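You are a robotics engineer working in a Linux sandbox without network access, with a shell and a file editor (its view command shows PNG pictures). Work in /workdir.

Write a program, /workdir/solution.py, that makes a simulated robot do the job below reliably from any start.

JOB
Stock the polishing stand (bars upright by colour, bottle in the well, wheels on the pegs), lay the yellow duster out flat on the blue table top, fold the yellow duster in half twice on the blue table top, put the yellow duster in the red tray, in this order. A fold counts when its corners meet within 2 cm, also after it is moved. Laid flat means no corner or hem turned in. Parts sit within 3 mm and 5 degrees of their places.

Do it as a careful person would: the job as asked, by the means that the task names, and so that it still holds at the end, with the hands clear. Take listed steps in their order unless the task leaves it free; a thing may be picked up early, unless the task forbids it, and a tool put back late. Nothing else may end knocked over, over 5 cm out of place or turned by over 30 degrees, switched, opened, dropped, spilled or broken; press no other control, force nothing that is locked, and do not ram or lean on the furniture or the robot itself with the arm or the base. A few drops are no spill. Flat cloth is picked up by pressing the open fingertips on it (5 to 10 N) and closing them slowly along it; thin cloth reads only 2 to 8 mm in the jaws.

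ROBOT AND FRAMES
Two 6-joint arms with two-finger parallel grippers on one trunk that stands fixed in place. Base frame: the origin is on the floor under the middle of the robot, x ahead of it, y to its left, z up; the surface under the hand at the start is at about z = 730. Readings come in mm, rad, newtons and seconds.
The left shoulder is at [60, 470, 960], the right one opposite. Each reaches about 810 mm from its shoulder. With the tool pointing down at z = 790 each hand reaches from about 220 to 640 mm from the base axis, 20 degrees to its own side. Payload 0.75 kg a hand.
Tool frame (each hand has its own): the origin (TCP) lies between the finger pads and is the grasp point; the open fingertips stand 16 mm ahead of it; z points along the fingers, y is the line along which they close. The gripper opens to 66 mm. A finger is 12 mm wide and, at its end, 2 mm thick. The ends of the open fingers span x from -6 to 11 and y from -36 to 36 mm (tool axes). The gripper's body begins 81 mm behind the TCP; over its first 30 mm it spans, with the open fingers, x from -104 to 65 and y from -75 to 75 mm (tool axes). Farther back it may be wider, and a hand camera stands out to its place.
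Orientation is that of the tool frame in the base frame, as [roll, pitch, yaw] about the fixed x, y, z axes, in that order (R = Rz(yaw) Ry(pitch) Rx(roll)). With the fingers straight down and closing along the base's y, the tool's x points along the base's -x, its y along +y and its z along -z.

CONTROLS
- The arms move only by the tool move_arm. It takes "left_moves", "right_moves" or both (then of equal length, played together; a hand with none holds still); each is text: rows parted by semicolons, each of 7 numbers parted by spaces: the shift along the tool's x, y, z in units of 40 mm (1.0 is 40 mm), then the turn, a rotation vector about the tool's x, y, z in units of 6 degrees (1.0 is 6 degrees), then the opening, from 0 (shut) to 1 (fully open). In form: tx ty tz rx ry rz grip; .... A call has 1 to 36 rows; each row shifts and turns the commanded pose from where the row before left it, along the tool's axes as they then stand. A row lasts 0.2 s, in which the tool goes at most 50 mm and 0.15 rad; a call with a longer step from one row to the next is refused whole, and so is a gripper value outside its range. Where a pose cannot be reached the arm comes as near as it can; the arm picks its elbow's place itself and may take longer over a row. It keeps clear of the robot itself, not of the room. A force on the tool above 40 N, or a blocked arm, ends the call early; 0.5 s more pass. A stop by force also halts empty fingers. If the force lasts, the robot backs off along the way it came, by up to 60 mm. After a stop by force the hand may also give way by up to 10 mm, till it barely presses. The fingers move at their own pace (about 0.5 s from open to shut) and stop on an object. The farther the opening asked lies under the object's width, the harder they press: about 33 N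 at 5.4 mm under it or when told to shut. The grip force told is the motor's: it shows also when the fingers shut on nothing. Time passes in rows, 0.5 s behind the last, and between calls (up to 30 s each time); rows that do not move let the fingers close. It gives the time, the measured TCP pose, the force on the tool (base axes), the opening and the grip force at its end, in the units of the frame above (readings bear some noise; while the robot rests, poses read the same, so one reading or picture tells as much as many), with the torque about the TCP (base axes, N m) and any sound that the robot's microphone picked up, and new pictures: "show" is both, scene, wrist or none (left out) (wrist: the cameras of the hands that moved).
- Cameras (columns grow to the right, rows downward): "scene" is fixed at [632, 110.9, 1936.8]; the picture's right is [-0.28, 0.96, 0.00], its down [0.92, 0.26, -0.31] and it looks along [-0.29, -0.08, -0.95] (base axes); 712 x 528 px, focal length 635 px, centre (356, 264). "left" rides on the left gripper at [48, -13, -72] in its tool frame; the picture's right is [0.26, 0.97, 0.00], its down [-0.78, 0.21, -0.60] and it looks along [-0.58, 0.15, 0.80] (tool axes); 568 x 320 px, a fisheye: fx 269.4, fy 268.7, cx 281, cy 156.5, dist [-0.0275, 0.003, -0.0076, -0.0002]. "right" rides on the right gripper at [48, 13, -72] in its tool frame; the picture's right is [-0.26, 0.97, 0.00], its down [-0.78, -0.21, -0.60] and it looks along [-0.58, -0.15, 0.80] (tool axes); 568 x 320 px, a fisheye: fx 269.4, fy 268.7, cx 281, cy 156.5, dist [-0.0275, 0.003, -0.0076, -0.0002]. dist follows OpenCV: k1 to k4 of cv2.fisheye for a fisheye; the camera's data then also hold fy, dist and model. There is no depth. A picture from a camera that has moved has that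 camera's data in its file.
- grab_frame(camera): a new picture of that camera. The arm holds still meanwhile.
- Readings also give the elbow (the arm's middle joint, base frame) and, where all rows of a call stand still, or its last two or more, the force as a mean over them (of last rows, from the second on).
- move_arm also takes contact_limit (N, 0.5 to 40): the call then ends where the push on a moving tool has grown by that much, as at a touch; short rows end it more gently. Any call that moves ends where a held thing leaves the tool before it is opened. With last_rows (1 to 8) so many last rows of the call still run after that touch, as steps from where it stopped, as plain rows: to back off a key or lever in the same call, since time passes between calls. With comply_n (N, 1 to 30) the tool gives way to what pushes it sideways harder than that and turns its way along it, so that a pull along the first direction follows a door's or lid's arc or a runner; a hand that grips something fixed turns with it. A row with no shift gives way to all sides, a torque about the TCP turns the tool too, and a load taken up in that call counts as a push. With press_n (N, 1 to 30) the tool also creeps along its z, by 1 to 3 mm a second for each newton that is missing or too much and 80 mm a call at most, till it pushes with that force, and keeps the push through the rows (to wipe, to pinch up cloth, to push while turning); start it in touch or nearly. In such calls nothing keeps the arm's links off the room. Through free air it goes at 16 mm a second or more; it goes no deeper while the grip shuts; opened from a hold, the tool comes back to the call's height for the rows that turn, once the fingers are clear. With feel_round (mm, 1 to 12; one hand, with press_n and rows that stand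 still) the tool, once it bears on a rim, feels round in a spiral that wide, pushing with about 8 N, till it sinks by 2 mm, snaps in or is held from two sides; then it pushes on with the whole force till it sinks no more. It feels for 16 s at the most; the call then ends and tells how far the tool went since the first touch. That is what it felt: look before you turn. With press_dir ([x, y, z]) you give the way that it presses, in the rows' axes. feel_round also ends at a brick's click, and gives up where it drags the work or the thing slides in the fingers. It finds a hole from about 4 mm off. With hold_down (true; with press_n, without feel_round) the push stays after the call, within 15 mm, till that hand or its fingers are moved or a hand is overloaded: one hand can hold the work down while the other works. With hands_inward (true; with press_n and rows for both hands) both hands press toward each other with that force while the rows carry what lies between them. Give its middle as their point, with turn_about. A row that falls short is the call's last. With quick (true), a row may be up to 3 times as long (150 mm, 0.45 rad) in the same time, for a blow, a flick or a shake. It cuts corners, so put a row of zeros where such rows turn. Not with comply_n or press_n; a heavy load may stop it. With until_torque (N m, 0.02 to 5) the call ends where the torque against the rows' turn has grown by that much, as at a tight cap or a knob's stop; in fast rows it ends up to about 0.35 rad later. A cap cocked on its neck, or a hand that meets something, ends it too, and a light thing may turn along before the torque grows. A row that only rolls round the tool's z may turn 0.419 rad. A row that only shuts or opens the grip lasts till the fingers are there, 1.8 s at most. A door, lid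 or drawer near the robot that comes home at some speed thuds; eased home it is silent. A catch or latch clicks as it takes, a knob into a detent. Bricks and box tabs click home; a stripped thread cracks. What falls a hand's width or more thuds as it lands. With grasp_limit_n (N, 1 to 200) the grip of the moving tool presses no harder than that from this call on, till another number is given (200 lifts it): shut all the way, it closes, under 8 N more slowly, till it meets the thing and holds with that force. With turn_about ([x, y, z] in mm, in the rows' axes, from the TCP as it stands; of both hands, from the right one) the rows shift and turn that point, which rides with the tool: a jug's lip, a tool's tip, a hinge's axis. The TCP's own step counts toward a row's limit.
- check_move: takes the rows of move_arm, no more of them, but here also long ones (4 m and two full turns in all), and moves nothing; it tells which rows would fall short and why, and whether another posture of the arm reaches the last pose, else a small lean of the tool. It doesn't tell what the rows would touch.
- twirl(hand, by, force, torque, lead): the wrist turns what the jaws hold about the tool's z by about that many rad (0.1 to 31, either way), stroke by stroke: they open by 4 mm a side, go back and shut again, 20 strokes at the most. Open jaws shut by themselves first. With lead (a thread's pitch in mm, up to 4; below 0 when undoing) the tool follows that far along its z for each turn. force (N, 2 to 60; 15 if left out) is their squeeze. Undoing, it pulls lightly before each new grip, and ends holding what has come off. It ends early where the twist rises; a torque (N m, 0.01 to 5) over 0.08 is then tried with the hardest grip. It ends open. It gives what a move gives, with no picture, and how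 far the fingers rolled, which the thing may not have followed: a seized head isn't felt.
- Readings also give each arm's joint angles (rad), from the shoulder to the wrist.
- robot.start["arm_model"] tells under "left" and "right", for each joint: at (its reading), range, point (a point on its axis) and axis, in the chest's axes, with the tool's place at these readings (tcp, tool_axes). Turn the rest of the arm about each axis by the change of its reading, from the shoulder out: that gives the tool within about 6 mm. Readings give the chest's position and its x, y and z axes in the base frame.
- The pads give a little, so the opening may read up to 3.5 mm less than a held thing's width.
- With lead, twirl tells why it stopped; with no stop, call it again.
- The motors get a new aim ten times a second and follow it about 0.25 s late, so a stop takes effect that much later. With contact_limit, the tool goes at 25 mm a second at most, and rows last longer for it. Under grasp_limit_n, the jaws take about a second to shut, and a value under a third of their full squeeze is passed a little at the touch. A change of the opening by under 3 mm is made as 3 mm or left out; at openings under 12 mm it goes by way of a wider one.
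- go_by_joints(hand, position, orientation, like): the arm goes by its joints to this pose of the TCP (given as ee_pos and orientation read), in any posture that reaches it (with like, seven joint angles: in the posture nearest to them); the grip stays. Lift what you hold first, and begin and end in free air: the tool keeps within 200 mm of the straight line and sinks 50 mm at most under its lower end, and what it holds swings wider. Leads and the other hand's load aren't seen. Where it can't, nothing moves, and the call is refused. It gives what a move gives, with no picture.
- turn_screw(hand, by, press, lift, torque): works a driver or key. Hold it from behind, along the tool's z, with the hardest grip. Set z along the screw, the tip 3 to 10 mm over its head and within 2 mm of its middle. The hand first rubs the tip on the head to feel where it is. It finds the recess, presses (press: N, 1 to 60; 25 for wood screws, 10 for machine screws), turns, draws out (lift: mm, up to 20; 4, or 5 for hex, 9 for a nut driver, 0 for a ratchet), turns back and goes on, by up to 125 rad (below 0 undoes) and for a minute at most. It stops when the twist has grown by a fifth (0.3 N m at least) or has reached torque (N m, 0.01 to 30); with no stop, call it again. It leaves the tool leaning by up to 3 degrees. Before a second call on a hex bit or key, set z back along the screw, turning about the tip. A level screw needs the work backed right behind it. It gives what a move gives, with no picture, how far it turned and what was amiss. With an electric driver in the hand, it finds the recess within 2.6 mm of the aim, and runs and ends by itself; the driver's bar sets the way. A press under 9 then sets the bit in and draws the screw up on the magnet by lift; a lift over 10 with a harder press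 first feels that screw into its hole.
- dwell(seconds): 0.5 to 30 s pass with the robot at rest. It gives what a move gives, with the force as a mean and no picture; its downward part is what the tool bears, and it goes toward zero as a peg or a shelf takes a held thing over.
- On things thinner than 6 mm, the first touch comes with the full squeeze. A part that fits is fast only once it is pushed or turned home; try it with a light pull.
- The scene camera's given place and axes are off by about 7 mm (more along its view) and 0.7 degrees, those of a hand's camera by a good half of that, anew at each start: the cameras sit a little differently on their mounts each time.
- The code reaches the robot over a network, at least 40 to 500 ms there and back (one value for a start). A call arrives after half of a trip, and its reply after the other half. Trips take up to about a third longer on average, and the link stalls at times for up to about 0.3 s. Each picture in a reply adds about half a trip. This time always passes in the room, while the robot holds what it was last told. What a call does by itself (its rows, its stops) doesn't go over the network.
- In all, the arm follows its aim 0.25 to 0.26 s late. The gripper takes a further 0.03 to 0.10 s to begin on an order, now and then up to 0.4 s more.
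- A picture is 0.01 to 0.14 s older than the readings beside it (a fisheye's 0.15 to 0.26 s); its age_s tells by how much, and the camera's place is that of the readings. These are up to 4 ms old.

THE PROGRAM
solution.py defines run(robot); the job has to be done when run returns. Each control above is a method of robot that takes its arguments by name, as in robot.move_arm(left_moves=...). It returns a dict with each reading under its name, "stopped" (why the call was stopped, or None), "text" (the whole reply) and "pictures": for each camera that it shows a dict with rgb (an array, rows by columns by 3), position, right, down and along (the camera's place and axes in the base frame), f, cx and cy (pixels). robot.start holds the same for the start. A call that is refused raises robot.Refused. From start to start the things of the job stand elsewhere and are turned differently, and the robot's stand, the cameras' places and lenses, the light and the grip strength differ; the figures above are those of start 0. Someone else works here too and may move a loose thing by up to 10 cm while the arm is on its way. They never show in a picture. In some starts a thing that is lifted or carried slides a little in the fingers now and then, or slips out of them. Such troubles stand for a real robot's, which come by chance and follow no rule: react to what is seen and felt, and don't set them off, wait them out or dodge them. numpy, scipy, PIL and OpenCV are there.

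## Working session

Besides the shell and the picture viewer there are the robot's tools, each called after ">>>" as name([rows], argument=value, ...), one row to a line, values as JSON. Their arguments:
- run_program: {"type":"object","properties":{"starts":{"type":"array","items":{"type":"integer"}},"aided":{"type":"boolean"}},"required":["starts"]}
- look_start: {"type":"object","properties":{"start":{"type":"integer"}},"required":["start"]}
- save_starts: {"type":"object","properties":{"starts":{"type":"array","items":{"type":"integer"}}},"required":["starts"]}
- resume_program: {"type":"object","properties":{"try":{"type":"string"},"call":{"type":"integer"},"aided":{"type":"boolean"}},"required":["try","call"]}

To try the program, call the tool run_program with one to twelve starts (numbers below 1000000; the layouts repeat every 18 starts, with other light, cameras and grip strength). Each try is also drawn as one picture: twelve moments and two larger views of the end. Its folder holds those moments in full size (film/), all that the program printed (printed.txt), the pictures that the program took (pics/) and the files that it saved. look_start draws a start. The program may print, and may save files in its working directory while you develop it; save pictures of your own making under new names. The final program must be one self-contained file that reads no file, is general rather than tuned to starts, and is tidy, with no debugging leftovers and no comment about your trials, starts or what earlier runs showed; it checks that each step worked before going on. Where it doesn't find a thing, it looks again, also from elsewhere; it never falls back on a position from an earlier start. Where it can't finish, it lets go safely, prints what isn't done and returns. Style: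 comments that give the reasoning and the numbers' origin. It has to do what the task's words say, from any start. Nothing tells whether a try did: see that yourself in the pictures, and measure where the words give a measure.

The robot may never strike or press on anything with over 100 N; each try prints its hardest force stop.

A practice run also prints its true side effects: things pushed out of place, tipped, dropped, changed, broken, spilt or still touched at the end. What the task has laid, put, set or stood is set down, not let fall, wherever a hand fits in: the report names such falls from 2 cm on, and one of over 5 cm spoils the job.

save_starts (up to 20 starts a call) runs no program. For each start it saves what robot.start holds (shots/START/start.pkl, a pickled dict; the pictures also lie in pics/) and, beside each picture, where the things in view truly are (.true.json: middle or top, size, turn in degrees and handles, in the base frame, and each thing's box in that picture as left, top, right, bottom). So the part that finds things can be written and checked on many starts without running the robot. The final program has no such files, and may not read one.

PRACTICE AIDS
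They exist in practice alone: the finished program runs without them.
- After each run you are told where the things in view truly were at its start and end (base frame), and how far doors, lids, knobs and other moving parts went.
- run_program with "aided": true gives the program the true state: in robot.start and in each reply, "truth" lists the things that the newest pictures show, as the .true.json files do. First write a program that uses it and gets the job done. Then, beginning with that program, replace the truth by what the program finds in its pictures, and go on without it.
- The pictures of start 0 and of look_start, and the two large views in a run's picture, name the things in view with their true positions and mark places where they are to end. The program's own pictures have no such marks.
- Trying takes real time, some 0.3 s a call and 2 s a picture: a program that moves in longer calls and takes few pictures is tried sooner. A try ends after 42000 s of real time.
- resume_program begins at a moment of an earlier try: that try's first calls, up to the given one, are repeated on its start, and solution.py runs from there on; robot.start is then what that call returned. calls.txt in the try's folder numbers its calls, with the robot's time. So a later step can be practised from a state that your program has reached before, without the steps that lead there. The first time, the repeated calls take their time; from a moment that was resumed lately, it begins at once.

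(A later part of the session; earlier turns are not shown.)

```bash
cd /workdir; cat src/70_duster.py
```

```text
# ---------------------------------------------------------------- spreading the duster
#
# The duster keeps a crease wherever it is bent back sharply. So a corner that may be turned in is never
# pinched, and the piece in the jaws, which can't turn over, always goes in front when the duster is laid.

X, Y = np.eye(2)
# A hem is pinched with one finger on the bare table, so that no strip is left over that could turn under.
HEM_DEPTH, HEM_END = SPAN / 2 - 3.5, 15.0
HANG = SIDE - 14                        # of the duster below two such pinches
TRAIL = SIDE * 2 ** 0.5 - 28            # and below one such pinch
LAYER = 2.5                             # the duster's thickness
LONG_GRIP = 185.0                       # hands farther apart than this lean little, and hold most of a hem
OPEN_SHARE = 0.72                       # a duster that covers more of its area can't be lying double
TOE = 15 * DEG                          # bows the hanging duster so that its lower corners point away from the robot


class Spreader(Pincher):
    true_hem = X                        # the direction from the hem that the last lay left free, into the duster
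    moves_left = 90                     # it takes about ten to spread it, but luck varies widely

    @property
    def lane(self):
        """From where to where along y the table is free between stand and tray."""
        return self.stand(box_points(*STAND_BOX))[:, 1].max(), self.tray(TRAY)[:, 1].min()

    @property
    def bed(self):
        """The middle of the duster's place: in that lane, as near as platform and table allow."""
        near = max(PLATFORM_X + 84, self.table.p[0] - TABLE_HALF[0] + 20)
        # The right arm runs out of reach when the table stands far to the left, so keep to the stand's side.
        return np.array([near + SIDE / 2, min(self.lane[0] + SIDE / 2 + 34, np.mean(self.lane))])

    @property
    def farthest(self):
        """How far ahead the fingertips may go, for the rails on the wall."""
        return self.table.p[0] + TABLE_HALF[0] - 46

    def duster(self, height=2.0):
        """The duster's outline in a new picture from above."""
        for _ in range(3):
            view = self.look()
            cloth = cloth_in(view, height)
            if cloth:
                self.find_tray(view)
                return cloth
        raise Lost

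    def within_reach(self, middle, apart, toe=0.0):
        """Whether both hands, side by side, can hold the duster so far apart about this point."""
        columns, body = self.obstacles(), hand_points(8)
        return all(any(arm.room(pose) > 0.08 and columns.clearance(pose(body)) > 10 and pose(HAND_BODY)[:, 2].min() > TABLE_Z + 15
                       for pose in reaching(arm, middle + side * apart / 2 * np.r_[Y, 0], -side * np.pi / 2,
                                            least_lean(apart), self.rolls[arm.name] - side * toe))
                   for arm, side in zip(self.arms, (1, -1)))

    def hem_grip(self, cloth, hem, exact, deeper=0.0, away=False):
        """Both hands' poses as far apart on a hem as they can get, or None. With the hands side by side the
        hem faces the robot, or else `away` from it. An `exact` grip has both corners with the ridges along the hem."""
        stations = [HEM_END, hem.length - HEM_END]
        if not exact:
            stations += [station for trim in (20, 45, 70) for station in (HEM_END + trim, hem.length - HEM_END - trim)
                         if hem.length - trim > LONG_GRIP + 2 * HEM_END]
        options, grips = {}, []
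        for arm, station in itertools.product(self.arms, stations):
            at_corner = station < 30 or hem.whole and station > hem.length - 30
            spot = cloth.nearest(hem.start + station * hem.way) + (HEM_DEPTH + deeper) * hem.inward
            turns = (-10, 0, 10) if exact else (-10, 0, 10, 80, 90, 100) if at_corner else (-20, -10, 0, 10, 20, 70, 90, 110)
            options[arm, station] = self.pinch_options(arm, spot, hem.way, turns, SPAN)
        for left, right in itertools.permutations(stations, 2):
            if (abs(left - right) > min(LONG_GRIP, hem.length - 2 * HEM_END - 1)
                    and (cross(hem.inward, hem.way) * (left - right) < 0) == away):
                pair = self.best_pair(options[self.left, left], options[self.right, right])
                if pair:
                    grips.append((pair[0] - abs(left - right) / 20, *pair[1:]))
        return min(grips, key=lambda grip: grip[0])[1:] if grips else None

    def take_hem(self, hem, grip):
        """Pinch a hem. Returns how far apart to hold the hands, the y for their middle that keeps the duster
        in its lane, and how long it hangs."""
        note("HEM", hem.start, hem.end, hem.chance, hem.doubt)
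        apart = self.pinch_both(*grip) - 5
        spare = max(0.0, SIDE - 2 * HEM_END - apart)        # of the held hem, beyond the second hand
        corner_right = norm(tips(self.right)[:2] - hem.start) < hem.length / 2
        self.true_hem = X if spare > 0.8 * SIDE or hem.whole else Y if corner_right else -Y
        return apart, self.bed[1] - spare * (0.45 if corner_right else 0.0), np.hypot(HANG, 0.7 * spare)

    def fling(self, points, apart, toe=0.0):
        """Lift what both hands hold to the first of the points, take it through the others and let go."""
        here, start = (tips(self.left) + tips(self.right))[:2] / 2, points[0]
        via = at((2 * here + start[:2]) / 3, 0.5 * (start[2] - TABLE_Z))
        self.carry_both([via, start - 45 * UP, start], apart, toe=toe, fling=points[1:])
        self.let_go(*self.arms)

    def lay_back(self, hem, grip):
        """Take the duster by a hem that faces the robot, and lay it on its place from the far edge to the near one."""
        apart, y, length = self.take_hem(hem, grip)
        end, toe = np.array([self.bed[0] - SIDE / 2 + 30, y]), TOE * (apart > LONG_GRIP)
        run = min(265.0, self.farthest - 70 - end[0])
        while run > 200 and not self.within_reach(at(end + run * X, length + 40), apart, toe):
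            run -= 5
        note("run", run, apart)
        self.fling(flinging(end, X, run - 230, run, length), apart, toe)

    def lay_forward(self, hem, grip, away):
        """Take the duster by a hem and lay it so that the opposite hem lies before the robot.

        If the held hem faces the robot, this turns the duster over, and that hem is laid back on top of it.
        """
        apart, y, length = self.take_hem(hem, grip)
        end = np.array([self.bed[0] + SIDE / 2, y])
        start = max(0.0, end[0] - self.farthest + 30)
        while start < 80 and not self.within_reach(at(end - start * X, length + 40), apart):
            start += 5
        points = flinging(end, -X, start, 205, length)
        limit = end[0] - (0 if away else 95)
        while len(points) > 5 and not (points[-1][0] <= limit and self.within_reach(points[-1], apart)
                                       and self.within_reach(at(points[-1], 14), apart) | (not away)):
            points.pop()
        x, height = points[-1][0], points[-1][2] - TABLE_Z
        rest = [(x, 14)] if away else [(x, 0.7 * height), (x - 20, 0.4 * height), (x - 55, 26), (x - 80, 13)]
        note("run", start, apart, x, height)
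        if height > 14:
            points += list(paced([points[-1], *(at((x, y), height) for x, height in rest)], 24))[1:]
        self.true_hem = X
        self.fling(points, apart)

    def facing(self, cloth, hem):
        """The turn, and the place for the duster's middle, that bring a hem before both hands; or None."""
        angle = -angle_of(hem.inward)
        outline, ends = ((points - cloth.middle) @ rot_z(angle)[:2, :2].T for points in (cloth.outline, np.array([hem.start, hem.end])))
        near = self.bed[0] - SIDE / 2 + 8 if hem.length > LONG_GRIP else PLATFORM_X + 135     # close hands lean apart
        goal = np.array([min(near - ends[0, 0], self.farthest + 10 - outline[:, 0].max()), self.lane[0] + 28 - outline[:, 1].min()])
        reach = norm(goal + ends - self.right.shoulder[:2]).min()
        fits = goal[1] + outline[:, 1].max() < self.lane[1] + 10 and reach < 665 and abs(angle) < 75 * DEG    # more crumples it
        return (angle, goal) if fits and (abs(angle) > 10 * DEG or norm(goal - cloth.middle) > 12) else None

    def slide(self, cloth, angle, goal, height=0.0):
        """Press both open fingertips on the duster's middle, and turn and shift it on the table."""
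        arm, parts = self.left, eased(max(abs(angle) / 0.09, norm(goal - cloth.middle) / 8))
        heading = bearing(arm, (goal + cloth.middle) / 2) - angle / 2
        if height:                      # folded, it is steered best with the fingers along its longer side
            _, ahead, size = cloth.frame()
            heading += wrap(2 * (angle_of(ahead) + np.pi / 2 * (size[0] > size[1]) - heading)) / 2
        for lean in np.array([0, 9, -9, 18, -18, 27, 36]) * DEG:
            path = [tips_at(at(cloth.middle + part ** 2 * (goal - cloth.middle), height / 2), heading + part * angle, lean)
                    for part in [0, *parts]]
            if min(arm.room(pose) for pose in [hovering(path[0], 75), *path]) > 0.02:
                break
        note("SLIDE", angle / DEG, cloth.middle, goal, lean / DEG)
        self.touch(arm, path[0], FULL_OPEN, 4)
        self.stroke(arm, [pose.raised(arm.pose.p[2] - path[0].p[2]) for pose in path[1:]], FULL_OPEN, 4)
        self.go(arm, hovering(arm.pose, FLIGHT), speed=15)
        self.true_hem = X

    def trail(self, cloth, deeper, repeats):
        """Hang the duster from one of its tips, which untangles it, and lay it out from there."""
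        # It folds most easily along its threads, and those run with the hems.
        places = [(-corner.inward, [(corner.point + (HEM_END + deeper) * leg + (HEM_DEPTH + deeper) * unit(other - other @ leg * leg), leg)
                                    if corner.angle > 70 * DEG else (corner.inside(28 + deeper), leg)
                                    for leg, other in itertools.permutations(corner.legs)])
                  for corner in sorted(cloth.corners(), key=lambda corner: -corner.chance)]
        skip = max(0, repeats - 1) % 3          # taken by the same tip again, it falls the same way
        places = places[skip:] + places[:skip]
        for arm, (out, spots) in itertools.product(self.arms, places + [(X, [(cloth.middle, X), (cloth.middle, Y)])]):
            options = [option for spot, way in spots for option in self.pinch_options(arm, spot, way, (-10, 0, 10), SPAN + deeper)]
            if options:
                break
        # The tip is to go in front, and the wrist has to be able to turn it there.
        turn = self.trail_course() - angle_of(out)
        pose = min(options, key=lambda option: option[0] + abs(wrap(heading_of(option[1]) + turn + 45 * DEG)), default=(0, None))[1]
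        self.pinch(arm, pose, SPAN + deeper)
        if arm is self.left:
            self.lay_trail(-45 * DEG + np.clip(wrap(heading_of(pose) + turn + 45 * DEG), -0.8, 0.8))
        else:                           # only fetch it
            self.carry(arm, [tips(arm) + 380 * UP, at(self.bed - (60, 60), 380)])

    def trail_course(self):
        return max(42 * DEG, np.arccos(min(1.0, (self.farthest - 75 - PLATFORM_X - 130) / TRAIL)))

    def lay_trail(self, heading):
        """Lay what the left hand holds from the near right to the far left. What hangs lowest is always one of
        the duster's own corners, and that comes to lie before both hands."""
        arm, way = self.left, rot_z(self.trail_course())[:2, 0]
        end = np.array([PLATFORM_X + 130, self.bed[1] - 145]) + TRAIL * way
        start, *points = flinging(end, -way, TRAIL - 240, TRAIL - 10, TRAIL + 15)
        self.carry(arm, [at(tips(arm), max(200, tips(arm)[2] - TABLE_Z)), start - 40 * UP, start], heading, fling=points)
        self.let_go(arm)
        self.true_hem = X

    def pinning(self, point, level, way, width, step):
        """The pose with one fingertip at a point and the other `width` away along `way`, lower by `step`.
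        Without that step the hand has the axes `level`."""
        R = rot(np.arctan(step / max(width, 25)) * np.cross(UP, np.r_[way, 0])) @ level
        return Pose(point - R @ PINCH + R[:, 1] * np.sign(R[:2, 1] @ way) * width / 2, R)

    def unroll(self, spot, way, lead, thickness, turns=(0, -15, 15)):
        """Set the shut jaws down `lead` mm before a spot and slide them there. Then one fingertip pins the duster,
        and the other, a layer higher, strokes on along `way`."""
        options = [(*option, arm) for arm in self.arms
                   for option in self.pinch_options(arm, spot + 33 * way, left_of(way), turns, FULL_OPEN)]
        for _, level, arm in sorted(options, key=lambda option: option[0]):
            along = unit(level.R[:2, 1]) * np.sign(level.R[:2, 1] @ way)
            pin = spot + 25 * (way - along)
            first, last = (self.pinning(at(point, thickness), level.R, along, 0, -LAYER) for point in (pin - lead * along, pin))
            if min(arm.room(first), arm.room(hovering(first, 75))) > 0.02:
                self.park(self.other(arm))
                self.fly(arm, hovering(first, 75), opening=0)
                self.go(arm, first.raised(4), last.raised(4), speed=10)
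                self.press(arm, 4, 4 + thickness)
                pin, widths = tips(arm), np.linspace(13, FULL_OPEN, 11)
                self.stroke(arm, [self.pinning(pin, level.R, along, width, -LAYER) for width in widths], widths, 4)
                note("unroll", arm.name, pin - (0, 0, 730), tips(arm) - pin)
                self.go(arm, hovering(arm.pose, FLIGHT), speed=15)
                return
        note("unroll out of reach")

    def iron(self, cloth, corners):
        """Open corners that are turned onto the duster."""
        middle = cloth.quad().mean(0)
        for corner in corners:
            out, short = unit(corner - middle), norm(cloth.nearest(corner) - corner)
            note("IRON", corner, short)
            # The corner's tip lies twice as far in as its fold.
            self.unroll(corner - (2 * short + 15) * out, out, 0, LAYER, range(-45, 46, 15))

    def put_down(self, arm):
        """Lay what one hand holds on the duster's place, clear of stand and tray, and let go."""
        end = self.bed - (SIDE / 2 - 30, 95)
        try:
            if holding(arm) and tips(arm)[2] > TABLE_Z + 60:
                if arm is self.left:
                    return self.lay_trail(None)
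                self.carry(arm, [at(end + step * X, height) for step, height in ((190, 300), (120, 220), (20, 60), (0, 12))],
                           heading_of(arm.pose))
        except Lost:
            pass
        self.let_go(arm)

    def release(self):
        """Put down whatever the hands hold, and take them out of the picture. The left has more reach and goes last."""
        if holding(self.left) and self.right.width < 16:
            self.let_go(self.right)
            self.park(self.right)
        for arm in sorted(self.arms, key=holding):
            if arm.width < 16:
                self.put_down(arm)
            self.park(arm)

    def likely_hems(self, cloth, last, sheet):
        """The hems worth pinching after the lay `last`, the most promising first."""
        opened = cloth.area > OPEN_SHARE * SIDE ** 2
        # Where that lay should have left a true hem, it may look less like one.
        trust = {"O": 0.6, "F": 0.6, "W": 0.2}.get(last, 0.0)
        # If the duster has come out short, the hem that was held is the one that lies turned in.
        suspect = opened and last in ("W", "L") and not (sheet and cloth.frame()[2][0] > SIDE - 8)

        def merit(hem):
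            place = -1 if suspect and hem.inward[0] > 0.7 else hem.inward @ (self.true_hem * (not suspect, 1))
            return 2 * place + 4 * hem.chance + 3 * hem.whole + min(hem.length, SIDE - 10) / 12 - max(hem.doubt, 2.5)

        # On an open duster any long hem is a better bet than to begin anew.
        hems = [hem for hem in (cloth.sides() if sheet else cloth.hems()) if opened and hem.length > LONG_GRIP
                or hem.chance + trust * (hem.inward @ self.true_hem > 0.5) > 0.58]
        return sorted(hems, key=merit, reverse=True)

    def next_move(self, cloth, done):
        """A letter for the move that the duster needs next, and that move. `done` has the letters so far:
        Trail, Walk along a part of a hem, Lay by a whole hem, Forward, Over, Iron, Rotate, and ! where one failed."""
        failures, share = done[-6:].count("!"), cloth.area / SIDE ** 2
        lays = "".join(letter for letter in done.split("T")[-1] if letter in "WLFO")
        opened, turned, deeper = share > OPEN_SHARE, lays.endswith(("O", "F")), 3.0 * (failures % 3)
        anew = "T", lambda: self.trail(cloth, 2 * deeper, done[len(done.rstrip("T!")):].count("T"))
        # A duster that lies double passes for a smaller one, and a lay by its corners only clamps the layers.
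        doubled = lays.endswith("LL") and not opened
        if not (done or opened) or doubled or len(lays) + failures >= (14 if opened or turned else 7 if share > 0.6 else 4):
            return anew
        sheet = share > 0.85 and cloth.square()
        if (sheet or turned) and not done.endswith("I"):
            corners = [corner for corner, short in zip(cloth.quad(), cloth.shortfalls())
                       if BLUNT <= short < 45 and (sheet or corner[0] < cloth.middle[0])]
            if corners:
                return "I", lambda: self.iron(cloth, corners)
        # A corner that ironing hasn't opened is turned under. If a fling doesn't free it, it has to come on top.
        since = done.replace("O", "T").split("T")[-1]
        over = sheet and since.count("LI") + since.count("WI") > 1
        hems = self.likely_hems(cloth, lays[-1:], sheet)
        for hem in hems:
            for away, exact in itertools.product((False, True), (True, False) if hem.whole else (False,)):
                if away and not (hem.whole or opened and hem.length > LONG_GRIP + 2 * HEM_END):
                    continue
                grip = self.hem_grip(cloth, hem, exact, deeper, away)
                if grip and (away or over):
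                    return "F" if away else "O", lambda: self.lay_forward(hem, grip, away)
                if grip:
                    return "L" if hem.whole else "W", lambda: self.lay_back(hem, grip)
                if hem.whole and not exact and hem.inward[0] > 0.8 and not done.endswith("R") and self.facing(cloth, hem):
                    return "R", lambda: self.slide(cloth, *self.facing(cloth, hem))
        for hem in hems if "R" not in done[-2:] else ():
            if self.facing(cloth, hem):
                return "R", lambda: self.slide(cloth, *self.facing(cloth, hem))
        return anew

    def spread(self):
        """Lay the duster out flat. Returns its outline.

        Trailed, it shows a corner with a stretch of its hems. Held there and at a point of one hem, it hangs
        with that corner's other hem free, and so that shows whole when it is laid. By that it is laid out.
        """
        done = ""
        while self.moves_left > 0:
            self.moves_left -= 1
            try:
                cloth = self.duster()
                cloth_truth(self, "SPREAD?")
                note("RECT", cloth.frame()[2], cloth.shortfalls(), cloth.area ** .5, [(round(float(k.doubt), 1), round(float(k.chance), 1)) for k in cloth.corners() if k.doubt < 4.5], [(round(h.length), h.whole) for h in cloth.hems()])
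                self.done = done  # dbg
                checkpoint(self)
                # A corner that has been ironed open stands up a little, and so looks shorter.
                if cloth.flat(BLUNT + 4 * done.endswith("I")):
                    note("FLAT")
                    return cloth
                letter, move = self.next_move(cloth, done)
                done += letter
                note("DOING", done)
                move()
            except Lost:
                done += "!"
                note("LOST", done, [l.split(", in ")[1] for l in traceback.format_exc().split("\n") if ", in " in l][1:])
            self.release()
        raise Failed("the duster could not be laid out flat")
```

```bash
cd /workdir; cat dev/folds.py; cat src/55_cloth.py
```

```text
def rel(w, tag):
    w.release(); cloth = w.duster(); report(w, tag, cloth); return cloth
def G(**k): globals().update(k)
def peek(w, tag):
    if hasattr(w, 'rig'):
        w.rig.snap(); print('  ', tag, w.rig.s.corners().astype(int).tolist()); return
    if K.get('wrist'): w.look(w.right)
    w.look(); cloth_truth(w, tag); note('jaws', w.left.width, w.right.width)
def survey(w, cloth, tag='', high=110):
    middle, ahead, size = cloth.frame(); a = w.left; ns = []
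    for k, (x, y) in enumerate(((45, 15), (45, -20), (45, -55))):
        pose = tips_at(at(middle + x * ahead + y * left_of(ahead), high), angle_of(ahead), -0 * DEG)
        w.fly(a, pose, opening=66) if not k else w.go(a, pose)
        ns.append(w.look(a).number)
    note('SURVEY', tag, ns)
def f2(w, c, tray=True, **k):
    K.update(k); w.swivel(c); c = rel(w, 'turned'); w.fold_second(c); c = rel(w, 'f2')
    if tray: w.face_tray(c); c = rel(w, 'faced'); w.even_out(c); c = rel(w, 'evened'); w.into_tray(c); c = rel(w, 'tray')
    return c
def tc(w, tag):
    w.look(); t = true(w, 'yellow duster')[0]; c = np.array(t['own_corners']) - (0, 0, 730)
    d = norm(c[:, None] - c); 
    note(tag, 'TC', c.astype(int).tolist(), 'top %d' % (t['top_z'] - 730), 'd', np.round([d[0, 2], d[1, 3]]) if d[d > 0].min() > 120 else np.round(np.unique(d[(d > 0) & (d < 120)])[-2:])); return c
def stretch(w, c, k, extra=10, force=3):
    q = c.quad(); ends = sorted(q[[k, k - 2]], key=lambda p: -p[1]); paths = {}
    pull = (SIDE * 2 ** .5 - norm(ends[0] - ends[1])) / 2 + extra
    for arm, end in zip(w.arms, ends):
        out = unit(end - q.mean(0)); spots = [at(end + (s - 45) * out, 0) for s in np.linspace(0, pull, 5)]
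        paths[arm] = max(([tips_at(spot, bearing(arm, spot), lean * DEG) for spot in spots] for lean in (0, 8, -8, 16, -16, 24, -24, 32, 40)), key=lambda path: min(0.06, *map(arm.room, path)))
        note('stretch', pull, min(map(arm.room, paths[arm])))
        w.touch(arm, paths[arm][0], 0, force)
    w.play({arm: [pose.moved(arm.pose.p + arm.slack - path[0].p) for pose in path[1:]] for arm, path in paths.items()}, pressing=True)
    tc(w, 'taut')
    w.play({arm: line(arm.pose, arm.pose.raised(30), 6) for arm in w.arms}); w.let_go(*w.arms); tc(w, 'stretched')

def tug(w, c, k, pull=14, force=3):
    q = c.quad(); arm = w.left
    for end in q[[k, k - 2]]:
        out = unit(end - q.mean(0)); spots = [at(end + (s - 45) * out, 0) for s in np.linspace(0, pull, 5)]
        path = max(([tips_at(spot, bearing(arm, spot), lean * DEG) for spot in spots] for lean in (0, 8, -8, 16, -16, 24, -24, 32, 40)), key=lambda path: min(0.06, *map(arm.room, path)))
        w.touch(arm, path[0], 0, force)
        w.play({arm: [pose.moved(arm.pose.p + arm.slack - path[0].p) for pose in path[1:]]}, pressing=True)
        w.go(arm, arm.pose.raised(30), speed=6); w.let_go(arm); tc(w, 'tugged')
def chain(w, c, **k):
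    K.update(k, spy=True); w.fold_first(c); c = rel(w, 'f1'); w.swivel(c); c = rel(w, 'turned'); w.fold_second(c); c = rel(w, 'f2')
    w.face_tray(c); c = rel(w, 'faced'); w.into_tray(c); c = rel(w, 'tray')
def feel(w, c, spots=((-18,-18),(6,6),(12,12),(18,18),(26,26),(40,40),(60,60),(40,6),(40,12),(40,20),(6,40),(12,40),(20,40),(40,40),(-18,-18))):
    m, ahead, size = c.frame(); u, v = -w.lead[0] * ahead, -left_of(ahead); corner = m + size[0] / 2 * u + size[1] / 2 * v
    arm = w.left; heading = angle_of(u - v); heading = bearing(arm, corner) + wrap(heading - bearing(arm, corner), np.pi)
    P = lambda s, z: tips_at(at(corner - s[0] * u - s[1] * v, z), heading)
    w.fly(arm, P(spots[0], 70), opening=0); w.go(arm, P(spots[0], 30)); out = []; last = spots[0]
    for s in spots:
        w.play({arm: [P(last, 15), P(last, 32), P(s, 32), P(s, 32), P(s, 16), P(s, 6), P(s, 0), P(s, -4), P(s, -4)]}, pressing=True); last = s
        out.append('%s %.1f' % (str(s).replace(' ', ''), tips(arm)[2] - 730))
    w.go(arm, P(last, 80)); note('FEEL', *out)
def chain(w, c, **k):
    K.update(k, spy=True); w.fold_first(c); c = rel(w, 'f1'); w.swivel(c); c = rel(w, 'turned'); w.fold_second(c); c = rel(w, 'f2')
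    feel(w, c); c = rel(w, 'felt')
    w.face_tray(c); c = rel(w, 'faced'); w.into_tray(c); c = rel(w, 'tray')

def ch(w, c, **k):
    K.update(k, spy=False); w.fold_first(c); c = rel(w, 'f1'); w.swivel(c); c = rel(w, 'turned'); K['spy'] = True; w.fold_second(c); return rel(w, 'f2')
def hands_path(arm, stations, speed):
    """stations: point, heading, tilt toward +x, tilt toward -y (deg)"""
    R = arm.pose.R; h = heading_of(arm.pose); v = rotvec(R @ hand_turn(h).T) / DEG
    h = stations[0][1] + wrap(h - stations[0][1] * DEG) / DEG
    rows = paced([(*tips(arm), h, -v[1], -v[0]), *((*p, *a) for p, *a in stations)], speed)[1:]
    out = []
    for r in rows:
        R = rot(np.array([-r[5], -r[4], 0]) * DEG) @ hand_turn(r[3] * DEG); out.append(Pose(r[:3] - R @ PINCH, R))
    room = min(arm.room(p) for p in out)
    if room < 0.01: note('ROOM', room, np.argmin([arm.room(p) for p in out]), len(out))
    return out
def f2n(w, cloth, side=1, span=40., depth=10., inset=12., R=132., far=35., over=0., dx=0., speed=16, spy=False, low=12, h0=90):
    arm, (middle, ahead, size) = w.left, cloth.frame(); left = side * left_of(ahead); h = angle_of(ahead) / DEG; w.side = side
    O, length = cloth.chord(middle - (size[0] / 2 - 25) * ahead, left, 12); O = O - (25 - depth) * ahead; L = length / 2 - inset
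    w.pinch(arm, tips_at(at(O + L * left, 0), (h + side * h0) * DEG), span)
    if spy: peek(w, 'held')
    def S(a, r): return at(O + r * np.cos(a * DEG) * left + r * np.sin(a * DEG) * np.sin(far * DEG) * ahead, r * np.sin(a * DEG) * np.cos(far * DEG)), h + side * (h0 - a), 5, side * 15 * a / 180
    w.bear({arm: hands_path(arm, [S(a, R) for a in (20, 45, 70, 90)], speed)})
    if spy: peek(w, 'apex')
    if spy > 1:
        for a in (115, 140):
            w.bear({arm: hands_path(arm, [S(a, R)], speed)}); peek(w, 'a%d' % a)
    w.bear({arm: hands_path(arm, [S(a, R) for a in (115, 140, 162)[2 * (spy > 1):]] + [(at(O - (L + over) * left + dx * ahead, low), h + side * (h0 - 180), 5, side * 15)], speed)})
    if spy: peek(w, 'down')
    w.let_go(arm); w.spine = O - depth * ahead, ahead
def drag(w, start, vec, force=3, thick=0, span=0):
    arm = w.left; spots = [at(start + s * vec, thick) for s in np.linspace(0, 1, int(norm(vec) / 5) + 1)]
    path = max(([tips_at(spot, bearing(arm, spot), lean * DEG) for spot in spots] for lean in (0, 8, -8, 16, -16, 24, -24, 32, 40)), key=lambda path: min(0.06, *map(arm.room, path)))
    w.touch(arm, path[0], span, force)
    w.play({arm: [pose.moved(arm.pose.p + arm.slack - path[0].p) for pose in path[1:]]}, pressing=True)
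    w.go(arm, arm.pose.raised(30), speed=6); w.let_go(arm)
def ctug(w, c, inside=60, pull=25, **k):
    m, ahead, size = c.frame(); C = m + size[0] / 2 * ahead - w.side * size[1] / 2 * left_of(ahead); out = unit(C - m)
    drag(w, C - inside * out, pull * out, thick=6, **k)
def cun(w, c, inside=70, lead=60):
    m, ahead, size = c.frame(); C = m + size[0] / 2 * ahead - w.side * size[1] / 2 * left_of(ahead); out = unit(C - m)
    w.unroll(C - inside * out, out, lead, 7)
def f1h(w, cloth, way=-1, x=None, dy=0):
    """fold 1, hands keep holding"""
    _, ahead, _ = cloth.frame(); corners = cloth.quad()
    right, left = (corners[np.argsort(side * corners @ left_of(ahead))[:2]].mean(0) for side in (1, -1))
    across = unit(left - right); centre, width = cloth.chord((left + right) / 2, across, 24)
    o = [w.pinch_options(arm, centre + (side * (width / 2 - 13) + 2) * across, across, (0,), SPINE_SPAN) for arm, side in zip(w.arms, (1, -1))]
    pair = w.best_pair([k for k in o[0] if np.sin(heading_of(k[1])) * way < 0], o[1])
    apart = w.pinch_both(*pair[1:], SPINE_SPAN, together=True) + np.clip(0.7 * (SIDE - width), 0, 6)
    w.raise_ridge(); hang = HALF - 13; end = np.array([x or (SPINE_X if way < 0 else 412), w.bed[1] + dy]); way = way * X
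    here = (tips(w.left) + tips(w.right)) / 2; start = end - (192 if way[0] < 0 else 165) * way
    w.carry_both([at(here, 70), at(here, hang + 27), at(start, hang + 27), at(start, hang + 11)], apart, 15)
    w.carry_both([at(end - step * way, height) for step, height in hang * DOUBLE_LAY], apart, 22)
    w.lead = way; w.ends = tips(w.left)[:2], tips(w.right)[:2]
def comb(w, arm, way, comb=28, z=12):
    widths = np.array([13.0, 32.0, 50.0])
    w.play({arm: [arm.pose.moved(np.r_[width / 2 * way, 0]) for width in widths]}, {arm: widths})
    w.play({arm: through([arm.pose, *(levelled(arm.pose, at(tips(arm)[:2] + comb * way, height)) for height in (z, 70))], 10)})
def turn(w, side=1, R=132., far=35., over=4., dx=0., speed=16, spy=False, low=20, L=None, cz=17):
    arm = w.left; O = np.mean(w.ends, 0); left = side * unit(w.ends[0] - O); L = L or norm(w.ends[0] - O); ahead = -w.lead
    spin = np.sign(cross(left, ahead)); h = -90 * spin + wrap(angle_of(side * left) - np.pi / 2) / DEG
    def S(a, r): return at(O + r * np.cos(a * DEG) * left + r * np.sin(a * DEG) * np.sin(far * DEG) * ahead, r * np.sin(a * DEG) * np.cos(far * DEG)), h + spin * a, 5, side * 15 * a / 180
    w.bear({arm: hands_path(arm, [S(a, R) for a in (20, 45, 70, 90)], speed)})
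    if spy: peek(w, 'apex')
    if spy > 1:
        for a in (115, 140):
            w.bear({arm: hands_path(arm, [S(a, R)], speed)}); peek(w, 'a%d' % a)
    w.bear({arm: hands_path(arm, [S(a, R) for a in (115, 140, 162)[2 * (spy > 1):]] + [(at(O - (L + over) * left + dx * ahead, low), h + spin * 180, 5, side * 15)], speed)})
    if spy: peek(w, 'down')
    comb(w, arm, w.lead, z=cz); w.side = side
def f12(w, c, way=-1, x=None, **k):
    f1h(w, c, way, x); comb(w, w.right, w.lead); w.park(w.right); peek(w, 'f1'); turn(w, **k); return rel(w, 'f12')
def creep(w, along=65., deep=7., pitch=38., z=4., gape=22., speed=6, spy=False):
    arm = w.left; p = w.ends[0]
    path = gliding(arm, [(at(p, 14), -85, 0, 25), (at(p - 4 * X, z), -70, 0, pitch)], 10); note('room', min(map(arm.room, path))); w.bear({arm: path})
    def P(dx, dy, h, width): q = tips_at(at(p + (-dx, dy), z), h * DEG, 0, -pitch * DEG); return q.moved(width / 2 * upper_finger(q))
    w.play({arm: [P(4, 0, -70, k) for k in (13, gape)]}, {arm: [13, gape]})
    if spy: w.look(arm); peek(w, 'opened')
    w.play({arm: [P(*r, gape) for r in paced([(4, 0, -70), (12, -deep / 2, -50), (22, -deep, -35)], speed)[1:]]}); note(tips(arm), w.obstacles().clearance(arm.pose(hand_points(gape))))
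    if spy: w.look(arm); peek(w, 'half')
    w.play({arm: [P(*r, gape) for r in paced([(22, -deep, -35), (along - 10, -deep, -25), (along, -deep, 0)], speed)[1:]]}); note(tips(arm), w.obstacles().clearance(arm.pose(hand_points(gape))))
    if spy: w.look(arm); peek(w, 'crept')
    w.play({arm: [P(along, -deep, 0, k) for k in (13, 6, 6)]}, {arm: [13, 0, 0]}); note('flat grip', arm.width, tips(arm) - (0, 0, 730))
def ulay(w, R=126., over=2., p0=38., p1=35., low=14., speed=14, spy=False, top=None):
    arm = w.left; O = np.array([tips(arm)[0], np.mean(w.ends, 0)[1]]); L = tips(arm)[1] - O[1]
    S = lambda a: (at(O + R * np.cos(a * DEG) * Y, (top or R) * np.sin(a * DEG)), 0, -6, np.interp(a, (0, 40, 90, 130, 180), (p0, p0, 0, -p1, -p1)))
    w.bear({arm: gliding(arm, [S(a) for a in (20, 45, 70, 90)], speed)})
    if spy: peek(w, 'apex')
    w.bear({arm: gliding(arm, [S(a) for a in (115, 140)], speed)})
    if spy: peek(w, 'a140')
    path = gliding(arm, [S(160), (at(O - (L + over) * Y, low), 0, -6, -p1)], speed); note('room', arm.room(path[-1]), w.obstacles().clearance(path[-1](hand_points(8))))
    w.bear({arm: path})
    if spy: peek(w, 'down')
    upper, widths = upper_finger(arm.pose), np.array([13.0, 20.0])
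    w.play({arm: [arm.pose.moved(upper * width / 2) for width in widths]}, {arm: widths})
    w.go(arm, arm.pose.moved((0, -28, 6)), arm.pose.moved((0, -34, 40)), speed=10); w.go(arm, levelled(arm.pose, at(tips(arm)[:2], FLIGHT)), speed=20); w.side = 1
def z2(w, c, x=420, cr={}, **k):
    f1h(w, c, 1, x, -12); comb(w, w.right, w.lead); w.park(w.right); peek(w, 'f1'); creep(w, **cr); ulay(w, **k); return rel(w, 'z2')
def regrip(w, along=14., deep=8., pitch=38., z=4., gape=20., speed=10, spy=False):
    arm = w.left; p = w.ends[0]
    w.bear({arm: gliding(arm, [(at(p, 14), -88, 0, 25), (at(p, z), -80, 0, pitch)], 10)})
    def P(dx, dy, h, width): q = tips_at(at(p + (-dx, dy), z), h * DEG, 0, -pitch * DEG); return q.moved(width / 2 * upper_finger(q))
    w.play({arm: [P(0, 0, -80, k) for k in (13, gape)]}, {arm: [13, gape]})
    w.play({arm: [P(*r, gape) for r in paced([(0, 0, -80), (along * 0.7, -deep / 2, -45), (along, -deep, 0)], speed)[1:]]})
    if spy: w.look(arm); peek(w, 'crept')
    w.play({arm: [P(along, -deep, 0, k) for k in (13, 6, 6)]}, {arm: [13, 0, 0]}); note('flat grip', arm.width, tips(arm) - (0, 0, 730))
    if spy: w.look(arm)
def ulay(w, R=126., over=2., p0=38., p1=30., low=14., speed=14, spy=False, top=None, bulge=30, dx=0, lean=15):
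    arm = w.left; O = np.array([tips(arm)[0], np.mean(w.ends, 0)[1]]) + dx * w.lead; L = tips(arm)[1] - O[1]
    S = lambda a: (at(O + R * np.cos(a * DEG) * Y - bulge * np.sin(a * DEG) * w.lead, (top or R) * np.sin(a * DEG)), 0, -w.lead[0] * lean * np.sin(a * DEG), np.interp(a, (0, 40, 90, 130, 180), (p0, p0, 0, -p1, -p1)))
    path = gliding(arm, [S(a) for a in (20, 45, 70, 90)], speed); note('room', min(map(arm.room, path))); w.bear({arm: path})
    if spy: peek(w, 'apex')
    w.bear({arm: gliding(arm, [S(a) for a in (115, 140)], speed)})
    if spy: peek(w, 'a140')
    path = gliding(arm, [S(160), (at(O - (L + over) * Y, low), 0, 0, -p1)], speed); note('room', min(map(arm.room, path)), w.obstacles().clearance(path[-1](hand_points(8))))
    w.bear({arm: path})
    if spy: peek(w, 'down')
    comb(w, arm, -Y, 24, 15); w.side = 1
def z3(w, c, x=412, cr={}, **k):
    f1h(w, c, 1, x, -5); comb(w, w.right, w.lead); w.park(w.right); peek(w, 'f1'); regrip(w, **cr); ulay(w, **k); return rel(w, 'z3')
def ruck(w, c, at0=20., push=32., inset=14., force=3):
    m, ahead, size = c.frame(); left = left_of(ahead); M = m - size[0] / 2 * ahead + size[1] / 2 * left
    drag(w, M + at0 * ahead - inset * left, push * ahead, force, 3); w.strip = m, ahead, size, M
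def tunnel(w, along=76., deep=20., pitch=34., z=5., gape=40., close=True):
    arm = w.left; m, ahead, size, M = w.strip; left = left_of(ahead)
    def P(d, width, z=z): q = tips_at(at(M + along * ahead - d * left, z), angle_of(ahead), -8 * DEG, -pitch * DEG); return q.moved(width / 2 * upper_finger(q))
    note('clear', [w.obstacles().clearance(P(d, gape, h)(hand_points(gape))) for d, h in ((-8, 14), (5, 8), (deep, z))])
    w.fly(arm, P(-8, gape, 70), opening=gape); w.go(arm, P(-8, gape, 14), speed=15); w.look(arm)
    if not close: return
    w.go(arm, P(5, gape, 8), P(deep, gape), speed=6); w.look(arm)
    widths = closing(gape, 7); w.play({arm: [P(deep, max(k, 6), z + 6 * (1 - k / gape)) for k in widths]}, {arm: widths}); note('flat grip', arm.width, tips(arm) - (0, 0, 730)); w.look(arm); peek(w, 'held')
    w.ends = m, m; w.lead = -X
# ---------------------------------------------------------------- seeing the duster

SIDE = 292.0                            # of the square duster, measured in pictures of it lying flat
STEP = 2.0
BLUNT = 10.0                            # a corner that stays so far inside the square is turned in
SHORTEST_HEM = 85.0                     # on less there is no room for both hands


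def cross(a, b):
    return a[..., 0] * b[..., 1] - a[..., 1] * b[..., 0]


def meeting(first, second):
    """Where two lines, a point and a direction each, cross."""
    (a, u), (b, v) = first, second
    return a + u * cross(b - a, v) / (cross(u, v) + 1e-9)


class Corner:
    """A point of the outline with the directions of the two borders that leave it."""

    def __init__(self, point, legs, bow, view):
        self.point, self.legs = point, legs
        self.inward = unit(legs[0] + legs[1])
        self.angle = np.arccos(np.clip(legs[0] @ legs[1], -1, 1))
        # How unlike the duster's own corner it is, whose hems run straight and at a right angle: 1 to 2 for those.
        self.doubt = abs(self.angle - np.pi / 2) / (10 * DEG) + bow / 2
        # Folds make corners too, but mostly blunt ones, and their bulges are unevenly lit.
        grid = np.array([(a, b, 1) for a in range(5, 50, 3) for b in range(5, 50, 3) if a + b < 62], float)
        shade = np.log(view.colours(view.project(grid @ [[*legs[0], 0], [*legs[1], 0], at(point, 2)]), 0.5)[:, :2].mean(1) + 4)
        uneven = np.std(shade - grid @ np.linalg.lstsq(grid, shade, rcond=None)[0])
        self.chance = 1 / (1 + np.exp(max(0.0, self.angle - np.pi / 2) / (10 * DEG)) * (uneven / 0.06) ** 1.6)

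    @property
    def clean(self):
        return self.doubt < 3.3

    def inside(self, depth):
        return self.point + depth * self.inward


class Hem:
    """A straight stretch of the outline from a corner on; a whole one ends at the next corner."""

    def __init__(self, start, end, side, whole, chance=1.0, doubt=0.0):
        self.start, self.end, self.whole, self.chance, self.doubt = start, end, whole, chance, doubt
        self.way, self.length = unit(end - start), norm(end - start)
        self.inward = side * left_of(self.way)


class Cloth:
    """The duster's outline on the table, counterclockwise, with a point every STEP mm."""

    def __init__(self, view, blob, height):
        self.view = view
        contours = cv2.findContours(blob.astype(np.uint8), cv2.RETR_EXTERNAL, cv2.CHAIN_APPROX_NONE)[0]
        pixels = gaussian_filter1d(max(contours, key=len)[:, 0].astype(float), 1.0, axis=0, mode="wrap")
        pixels = self.on_edge(pixels)
        points = view.lift(pixels, height)[:, :2]
        if cross(points, np.roll(points, -1, 0)).sum() < 0:
            points = points[::-1]
        along = np.r_[0, np.cumsum(norm(points - np.roll(points, -1, 0)))]
        self.outline = np.array([np.interp(np.arange(0, along[-1], STEP), along[:-1], axis) for axis in points.T]).T
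        self.area = cross(points, np.roll(points, -1, 0)).sum() / 2
        self.middle = view.lift(mask_pixels(blob).mean(0), height)[:2]
        pixels = view.project(np.c_[self.outline, np.full(len(self.outline), TABLE_Z + height)])
        columns, rows = np.rint(pixels).astype(int).T
        self.free = view.shows(pixels) & grown(view.clear, -3)[rows.clip(0, blob.shape[0] - 1),
                                                               columns.clip(0, blob.shape[1] - 1)]

    def on_edge(self, pixels):
        """Move border pixels to where the colour is half way from yellow to its surroundings."""
        along = unit(np.roll(pixels, -2, 0) - np.roll(pixels, 2, 0))
        normals, offsets = np.c_[-along[:, 1], along[:, 0]], np.arange(-3, 3.1, 0.5)
        yellow = self.view.colours(pixels[:, None] + offsets[:, None] * normals[:, None]) @ (1.0, 0.3, -1.0)
        change = np.diff(yellow, axis=1) ** 2
        shift = change @ (offsets[1:] - 0.25) / (change.sum(1) + 1e-6)
        return pixels + gaussian_filter1d(shift, 1.0, mode="wrap")[:, None] * normals

    def corners(self):
        """The outline's convex bends, sharpest first."""
        points, span = self.outline, int(30 / STEP)
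        back, ahead = unit(np.roll(points, span, 0) - points), unit(np.roll(points, -span, 0) - points)
        angles = np.arctan2(cross(ahead, back), np.sum(ahead * back, 1)) % (2 * np.pi)
        found = []
        for k in np.argsort(angles):
            around = np.arange(k - span, k + span + 1) % len(points)
            if angles[k] > 140 * DEG or angles[around].min() < angles[k] or not self.free[around[5:-5]].all():
                continue
            lines, bow = [], 0.0
            for side in (1, -1):
                leg = (k + side * np.arange(int(8 / STEP), int(60 / STEP))) % len(points)
                leg = points[leg[self.free[leg]]] if self.free[leg].sum() > 8 else points[leg]
                axes = np.linalg.svd(leg - leg.mean(0))[2]
                lines.append((leg.mean(0), axes[0] * np.sign(axes[0] @ (leg.mean(0) - points[k]))))
                bow = max(bow, np.abs((leg - leg.mean(0)) @ axes[1]).max())
            meet = meeting(*lines)
            blunt = norm(meet - points[k])
            found.append(Corner(meet if blunt < 8 else points[k], (lines[0][1], lines[1][1]), max(bow, blunt / 3), self.view))
        return found

    def hems(self):
        """The straight stretches of the outline that begin at a corner."""
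        corners, found = [corner for corner in self.corners() if corner.doubt < 4.5], []
        for corner, side in itertools.product(corners, (1, -1)):
            first = np.argmin(norm(self.outline - corner.point))
            indices = (first + side * np.arange(int((SIDE + 24) / STEP))) % len(self.outline)
            run = self.outline[indices] - corner.point
            for k in range(len(run) - 1, int(SHORTEST_HEM / STEP), -1):
                way, length = unit(run[k]), norm(run[k])
                if (np.abs(cross(run[:k], way)).max() < 4 + length / 30 and way @ corner.legs[side < 0] > np.cos(20 * DEG)
                        and length > SHORTEST_HEM and self.free[indices[:k]].mean() > 0.8):
                    partners = [other for other in corners if norm(other.point - corner.point - run[k]) < 28
                                and norm(other.point - corner.point) > SIDE - 30]
                    if not partners or partners[0].chance < corner.chance:
                        found.append(Hem(corner.point, corner.point + run[k], side, False, corner.chance, corner.doubt))
                    if partners and side > 0:
                        # A fold across the duster has two square corners as well, so a whole hem is less sure.
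                        other = partners[0]
                        chance = np.sort([corner.chance, other.chance]) @ (0.3, 0.7) - 0.15
                        found.append(Hem(corner.point, other.point, side, True, chance, max(corner.doubt, other.doubt)))
                    break
        return found

    def rectangle(self):
        """Corners of the rectangle along whose sides most of the outline runs, counterclockwise."""
        points = self.outline[self.free]
        (x, y), size, angle = cv2.minAreaRect(points.astype(np.float32))

        def misses(v):
            local = np.abs((points - v[:2]) @ rot_z(v[2])[:2, :2])
            return (local - v[3:]).max(1)

        v = least_squares(misses, [x, y, angle * DEG, size[0] / 2, size[1] / 2], loss="cauchy",
                          f_scale=2.0, x_scale=[1, 1, 0.01, 1, 1]).x
        return v[:2] + (v[3:] * [(1, 1), (-1, 1), (-1, -1), (1, -1)]) @ rot_z(v[2])[:2, :2].T

    def frame(self):
        """That rectangle's middle, the direction of its sides that point away from the robot, and its depth and width."""
        corners = self.rectangle()
        sides = np.roll(corners, -1, 0) - corners
        k = np.argmax(unit(sides)[:, 0])
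        return corners.mean(0), unit(sides[k]), norm(sides[[k, k - 1]])

    def end(self, way, width, guess, depth):
        """The middle of the duster's last `depth` mm along `way`, and the direction that this end faces.
        The duster is `width` wide there, with its middle about in line with the point `guess`."""
        points = self.outline[self.free]
        front = (points @ way).max(initial=-1e3)
        points = points[points @ way > front - depth]
        if len(points) * STEP < 0.6 * width:
            raise Lost

        def misses(v):
            local = (points - v[:2]) @ rot_z(angle_of(way) + v[2])[:2, :2]
            return np.r_[softened(np.maximum(local[:, 0], np.abs(local[:, 1]) - width / 2), 2.0), cross(way, v[:2] - guess) / 20]

        starts = [guess + (front - 3 - guess @ way) * way + aside * left_of(way) for aside in (0, -20, 20)]
        v = min((least_squares(misses, [*start, 0.0], x_scale=[1, 1, 0.01]) for start in starts), key=lambda fit: fit.cost).x
        return v[:2], rot_z(angle_of(way) + v[2])[:2, 0]

    def beyond(self, point, way):
        """By how much the border lies past a point near it, along `way`; 0 if that border is hidden."""
        along, aside = ((self.outline[self.free] - point) @ np.c_[way, left_of(way)]).T
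        near = (np.abs(along) < 30) & (np.abs(aside) < 62)
        return np.median(along[near]) if near.sum() > 8 else 0.0

    def chord(self, point, way, half_width=12.0):
        """The middle and the length of the cloth's extent along `way` through a point."""
        offsets = self.outline - point
        along = offsets[np.abs(cross(offsets, way)) < half_width] @ way
        if not along.min(initial=0) < 0 < along.max(initial=0):
            raise Lost
        back, front = np.median(along[along < 0]), np.median(along[along > 0])
        return point + (back + front) / 2 * way, front - back

    def nearest(self, point):
        return self.outline[np.argmin(norm(self.outline - point))]

    def square(self):
        """Whether the whole square shows, its corners perhaps turned in."""
        return np.abs(sides_of(self.rectangle()) - SIDE).max() < 22

    def quad(self):
        """Where the hems would meet if they ran straight on at each corner of that rectangle."""
        corners, meets = self.rectangle(), []
        for k, corner in enumerate(corners):
            lines = []
            for other in corners[[k - 1, k - 3]]:
                way, offsets = unit(other - corner), self.outline - corner
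                along, aside = offsets @ way, cross(way, offsets)
                near = (np.abs(aside) < 25) & (along > 30) & (along < 150)
                fit = least_squares(lambda v: v[0] + v[1] * along[near] / 100 - aside[near], [0, 0], loss="cauchy").x if near.any() else (0, 0)
                lines.append((corner + fit[0] * left_of(way), way + fit[1] / 100 * left_of(way)))
            meets.append(meeting(*lines))
        return np.array(meets)

    def shortfalls(self):
        """How far the outline stays from each of those points."""
        return np.array([norm(self.outline - corner).min() for corner in self.quad()])

    def sides(self):
        """The hems of that square, less what is turned in at their ends."""
        corners, trims = self.quad(), [1.4 * short * (short > BLUNT) for short in self.shortfalls().clip(0, 35)]
        ways = unit(corners - np.roll(corners, 1, 0))
        return [Hem(corners[k - 1] + trims[k - 1] * ways[k], corners[k] - trims[k] * ways[k], 1, True,
                    1 - 0.6 * (trims[k - 1] > 0) - 0.6 * (trims[k] > 0)) for k in range(4)]

    def flat(self, blunt):
        return (self.area > 0.96 * SIDE ** 2 and np.abs(sides_of(self.rectangle()) - SIDE).max() < 14
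                and self.shortfalls().max() < blunt)

    def folded(self, length):
        """Whether the outline is a neat rectangle, half the duster's side by `length`. A fold's bend takes up to 5 mm,
        and layers that miss each other by 2 cm add 1 cm or more."""
        size = np.sort(self.frame()[2])
        excess = size - (SIDE / 2, length)
        return -11 < excess.min() and excess.max() < 10 and self.area > 0.93 * size.prod() and self.shortfalls().max() < 18


def sides_of(corners):
    return norm(corners - np.roll(corners, -1, 0))


def cloth_in(view, height=2.0):
    """The duster as a picture shows it, taken to lie so high over the table; None if it doesn't show."""
    # The arms are known only roughly by their poses. Better, all that is neither duster nor table hides something.
    known, view.clear = view.clear, np.ones_like(view.clear)
    yellow, (u, v) = view.painted("yellow"), (view.chroma - view.reference).transpose(2, 0, 1)
    view.clear = known | grown(grown(yellow | (v - u > -0.2) & (view.light > 22), 2), -2)
    found = blobs(grown(grown(yellow, 2), -2), 300)
    return Cloth(view, found[0], height) if found else None
```

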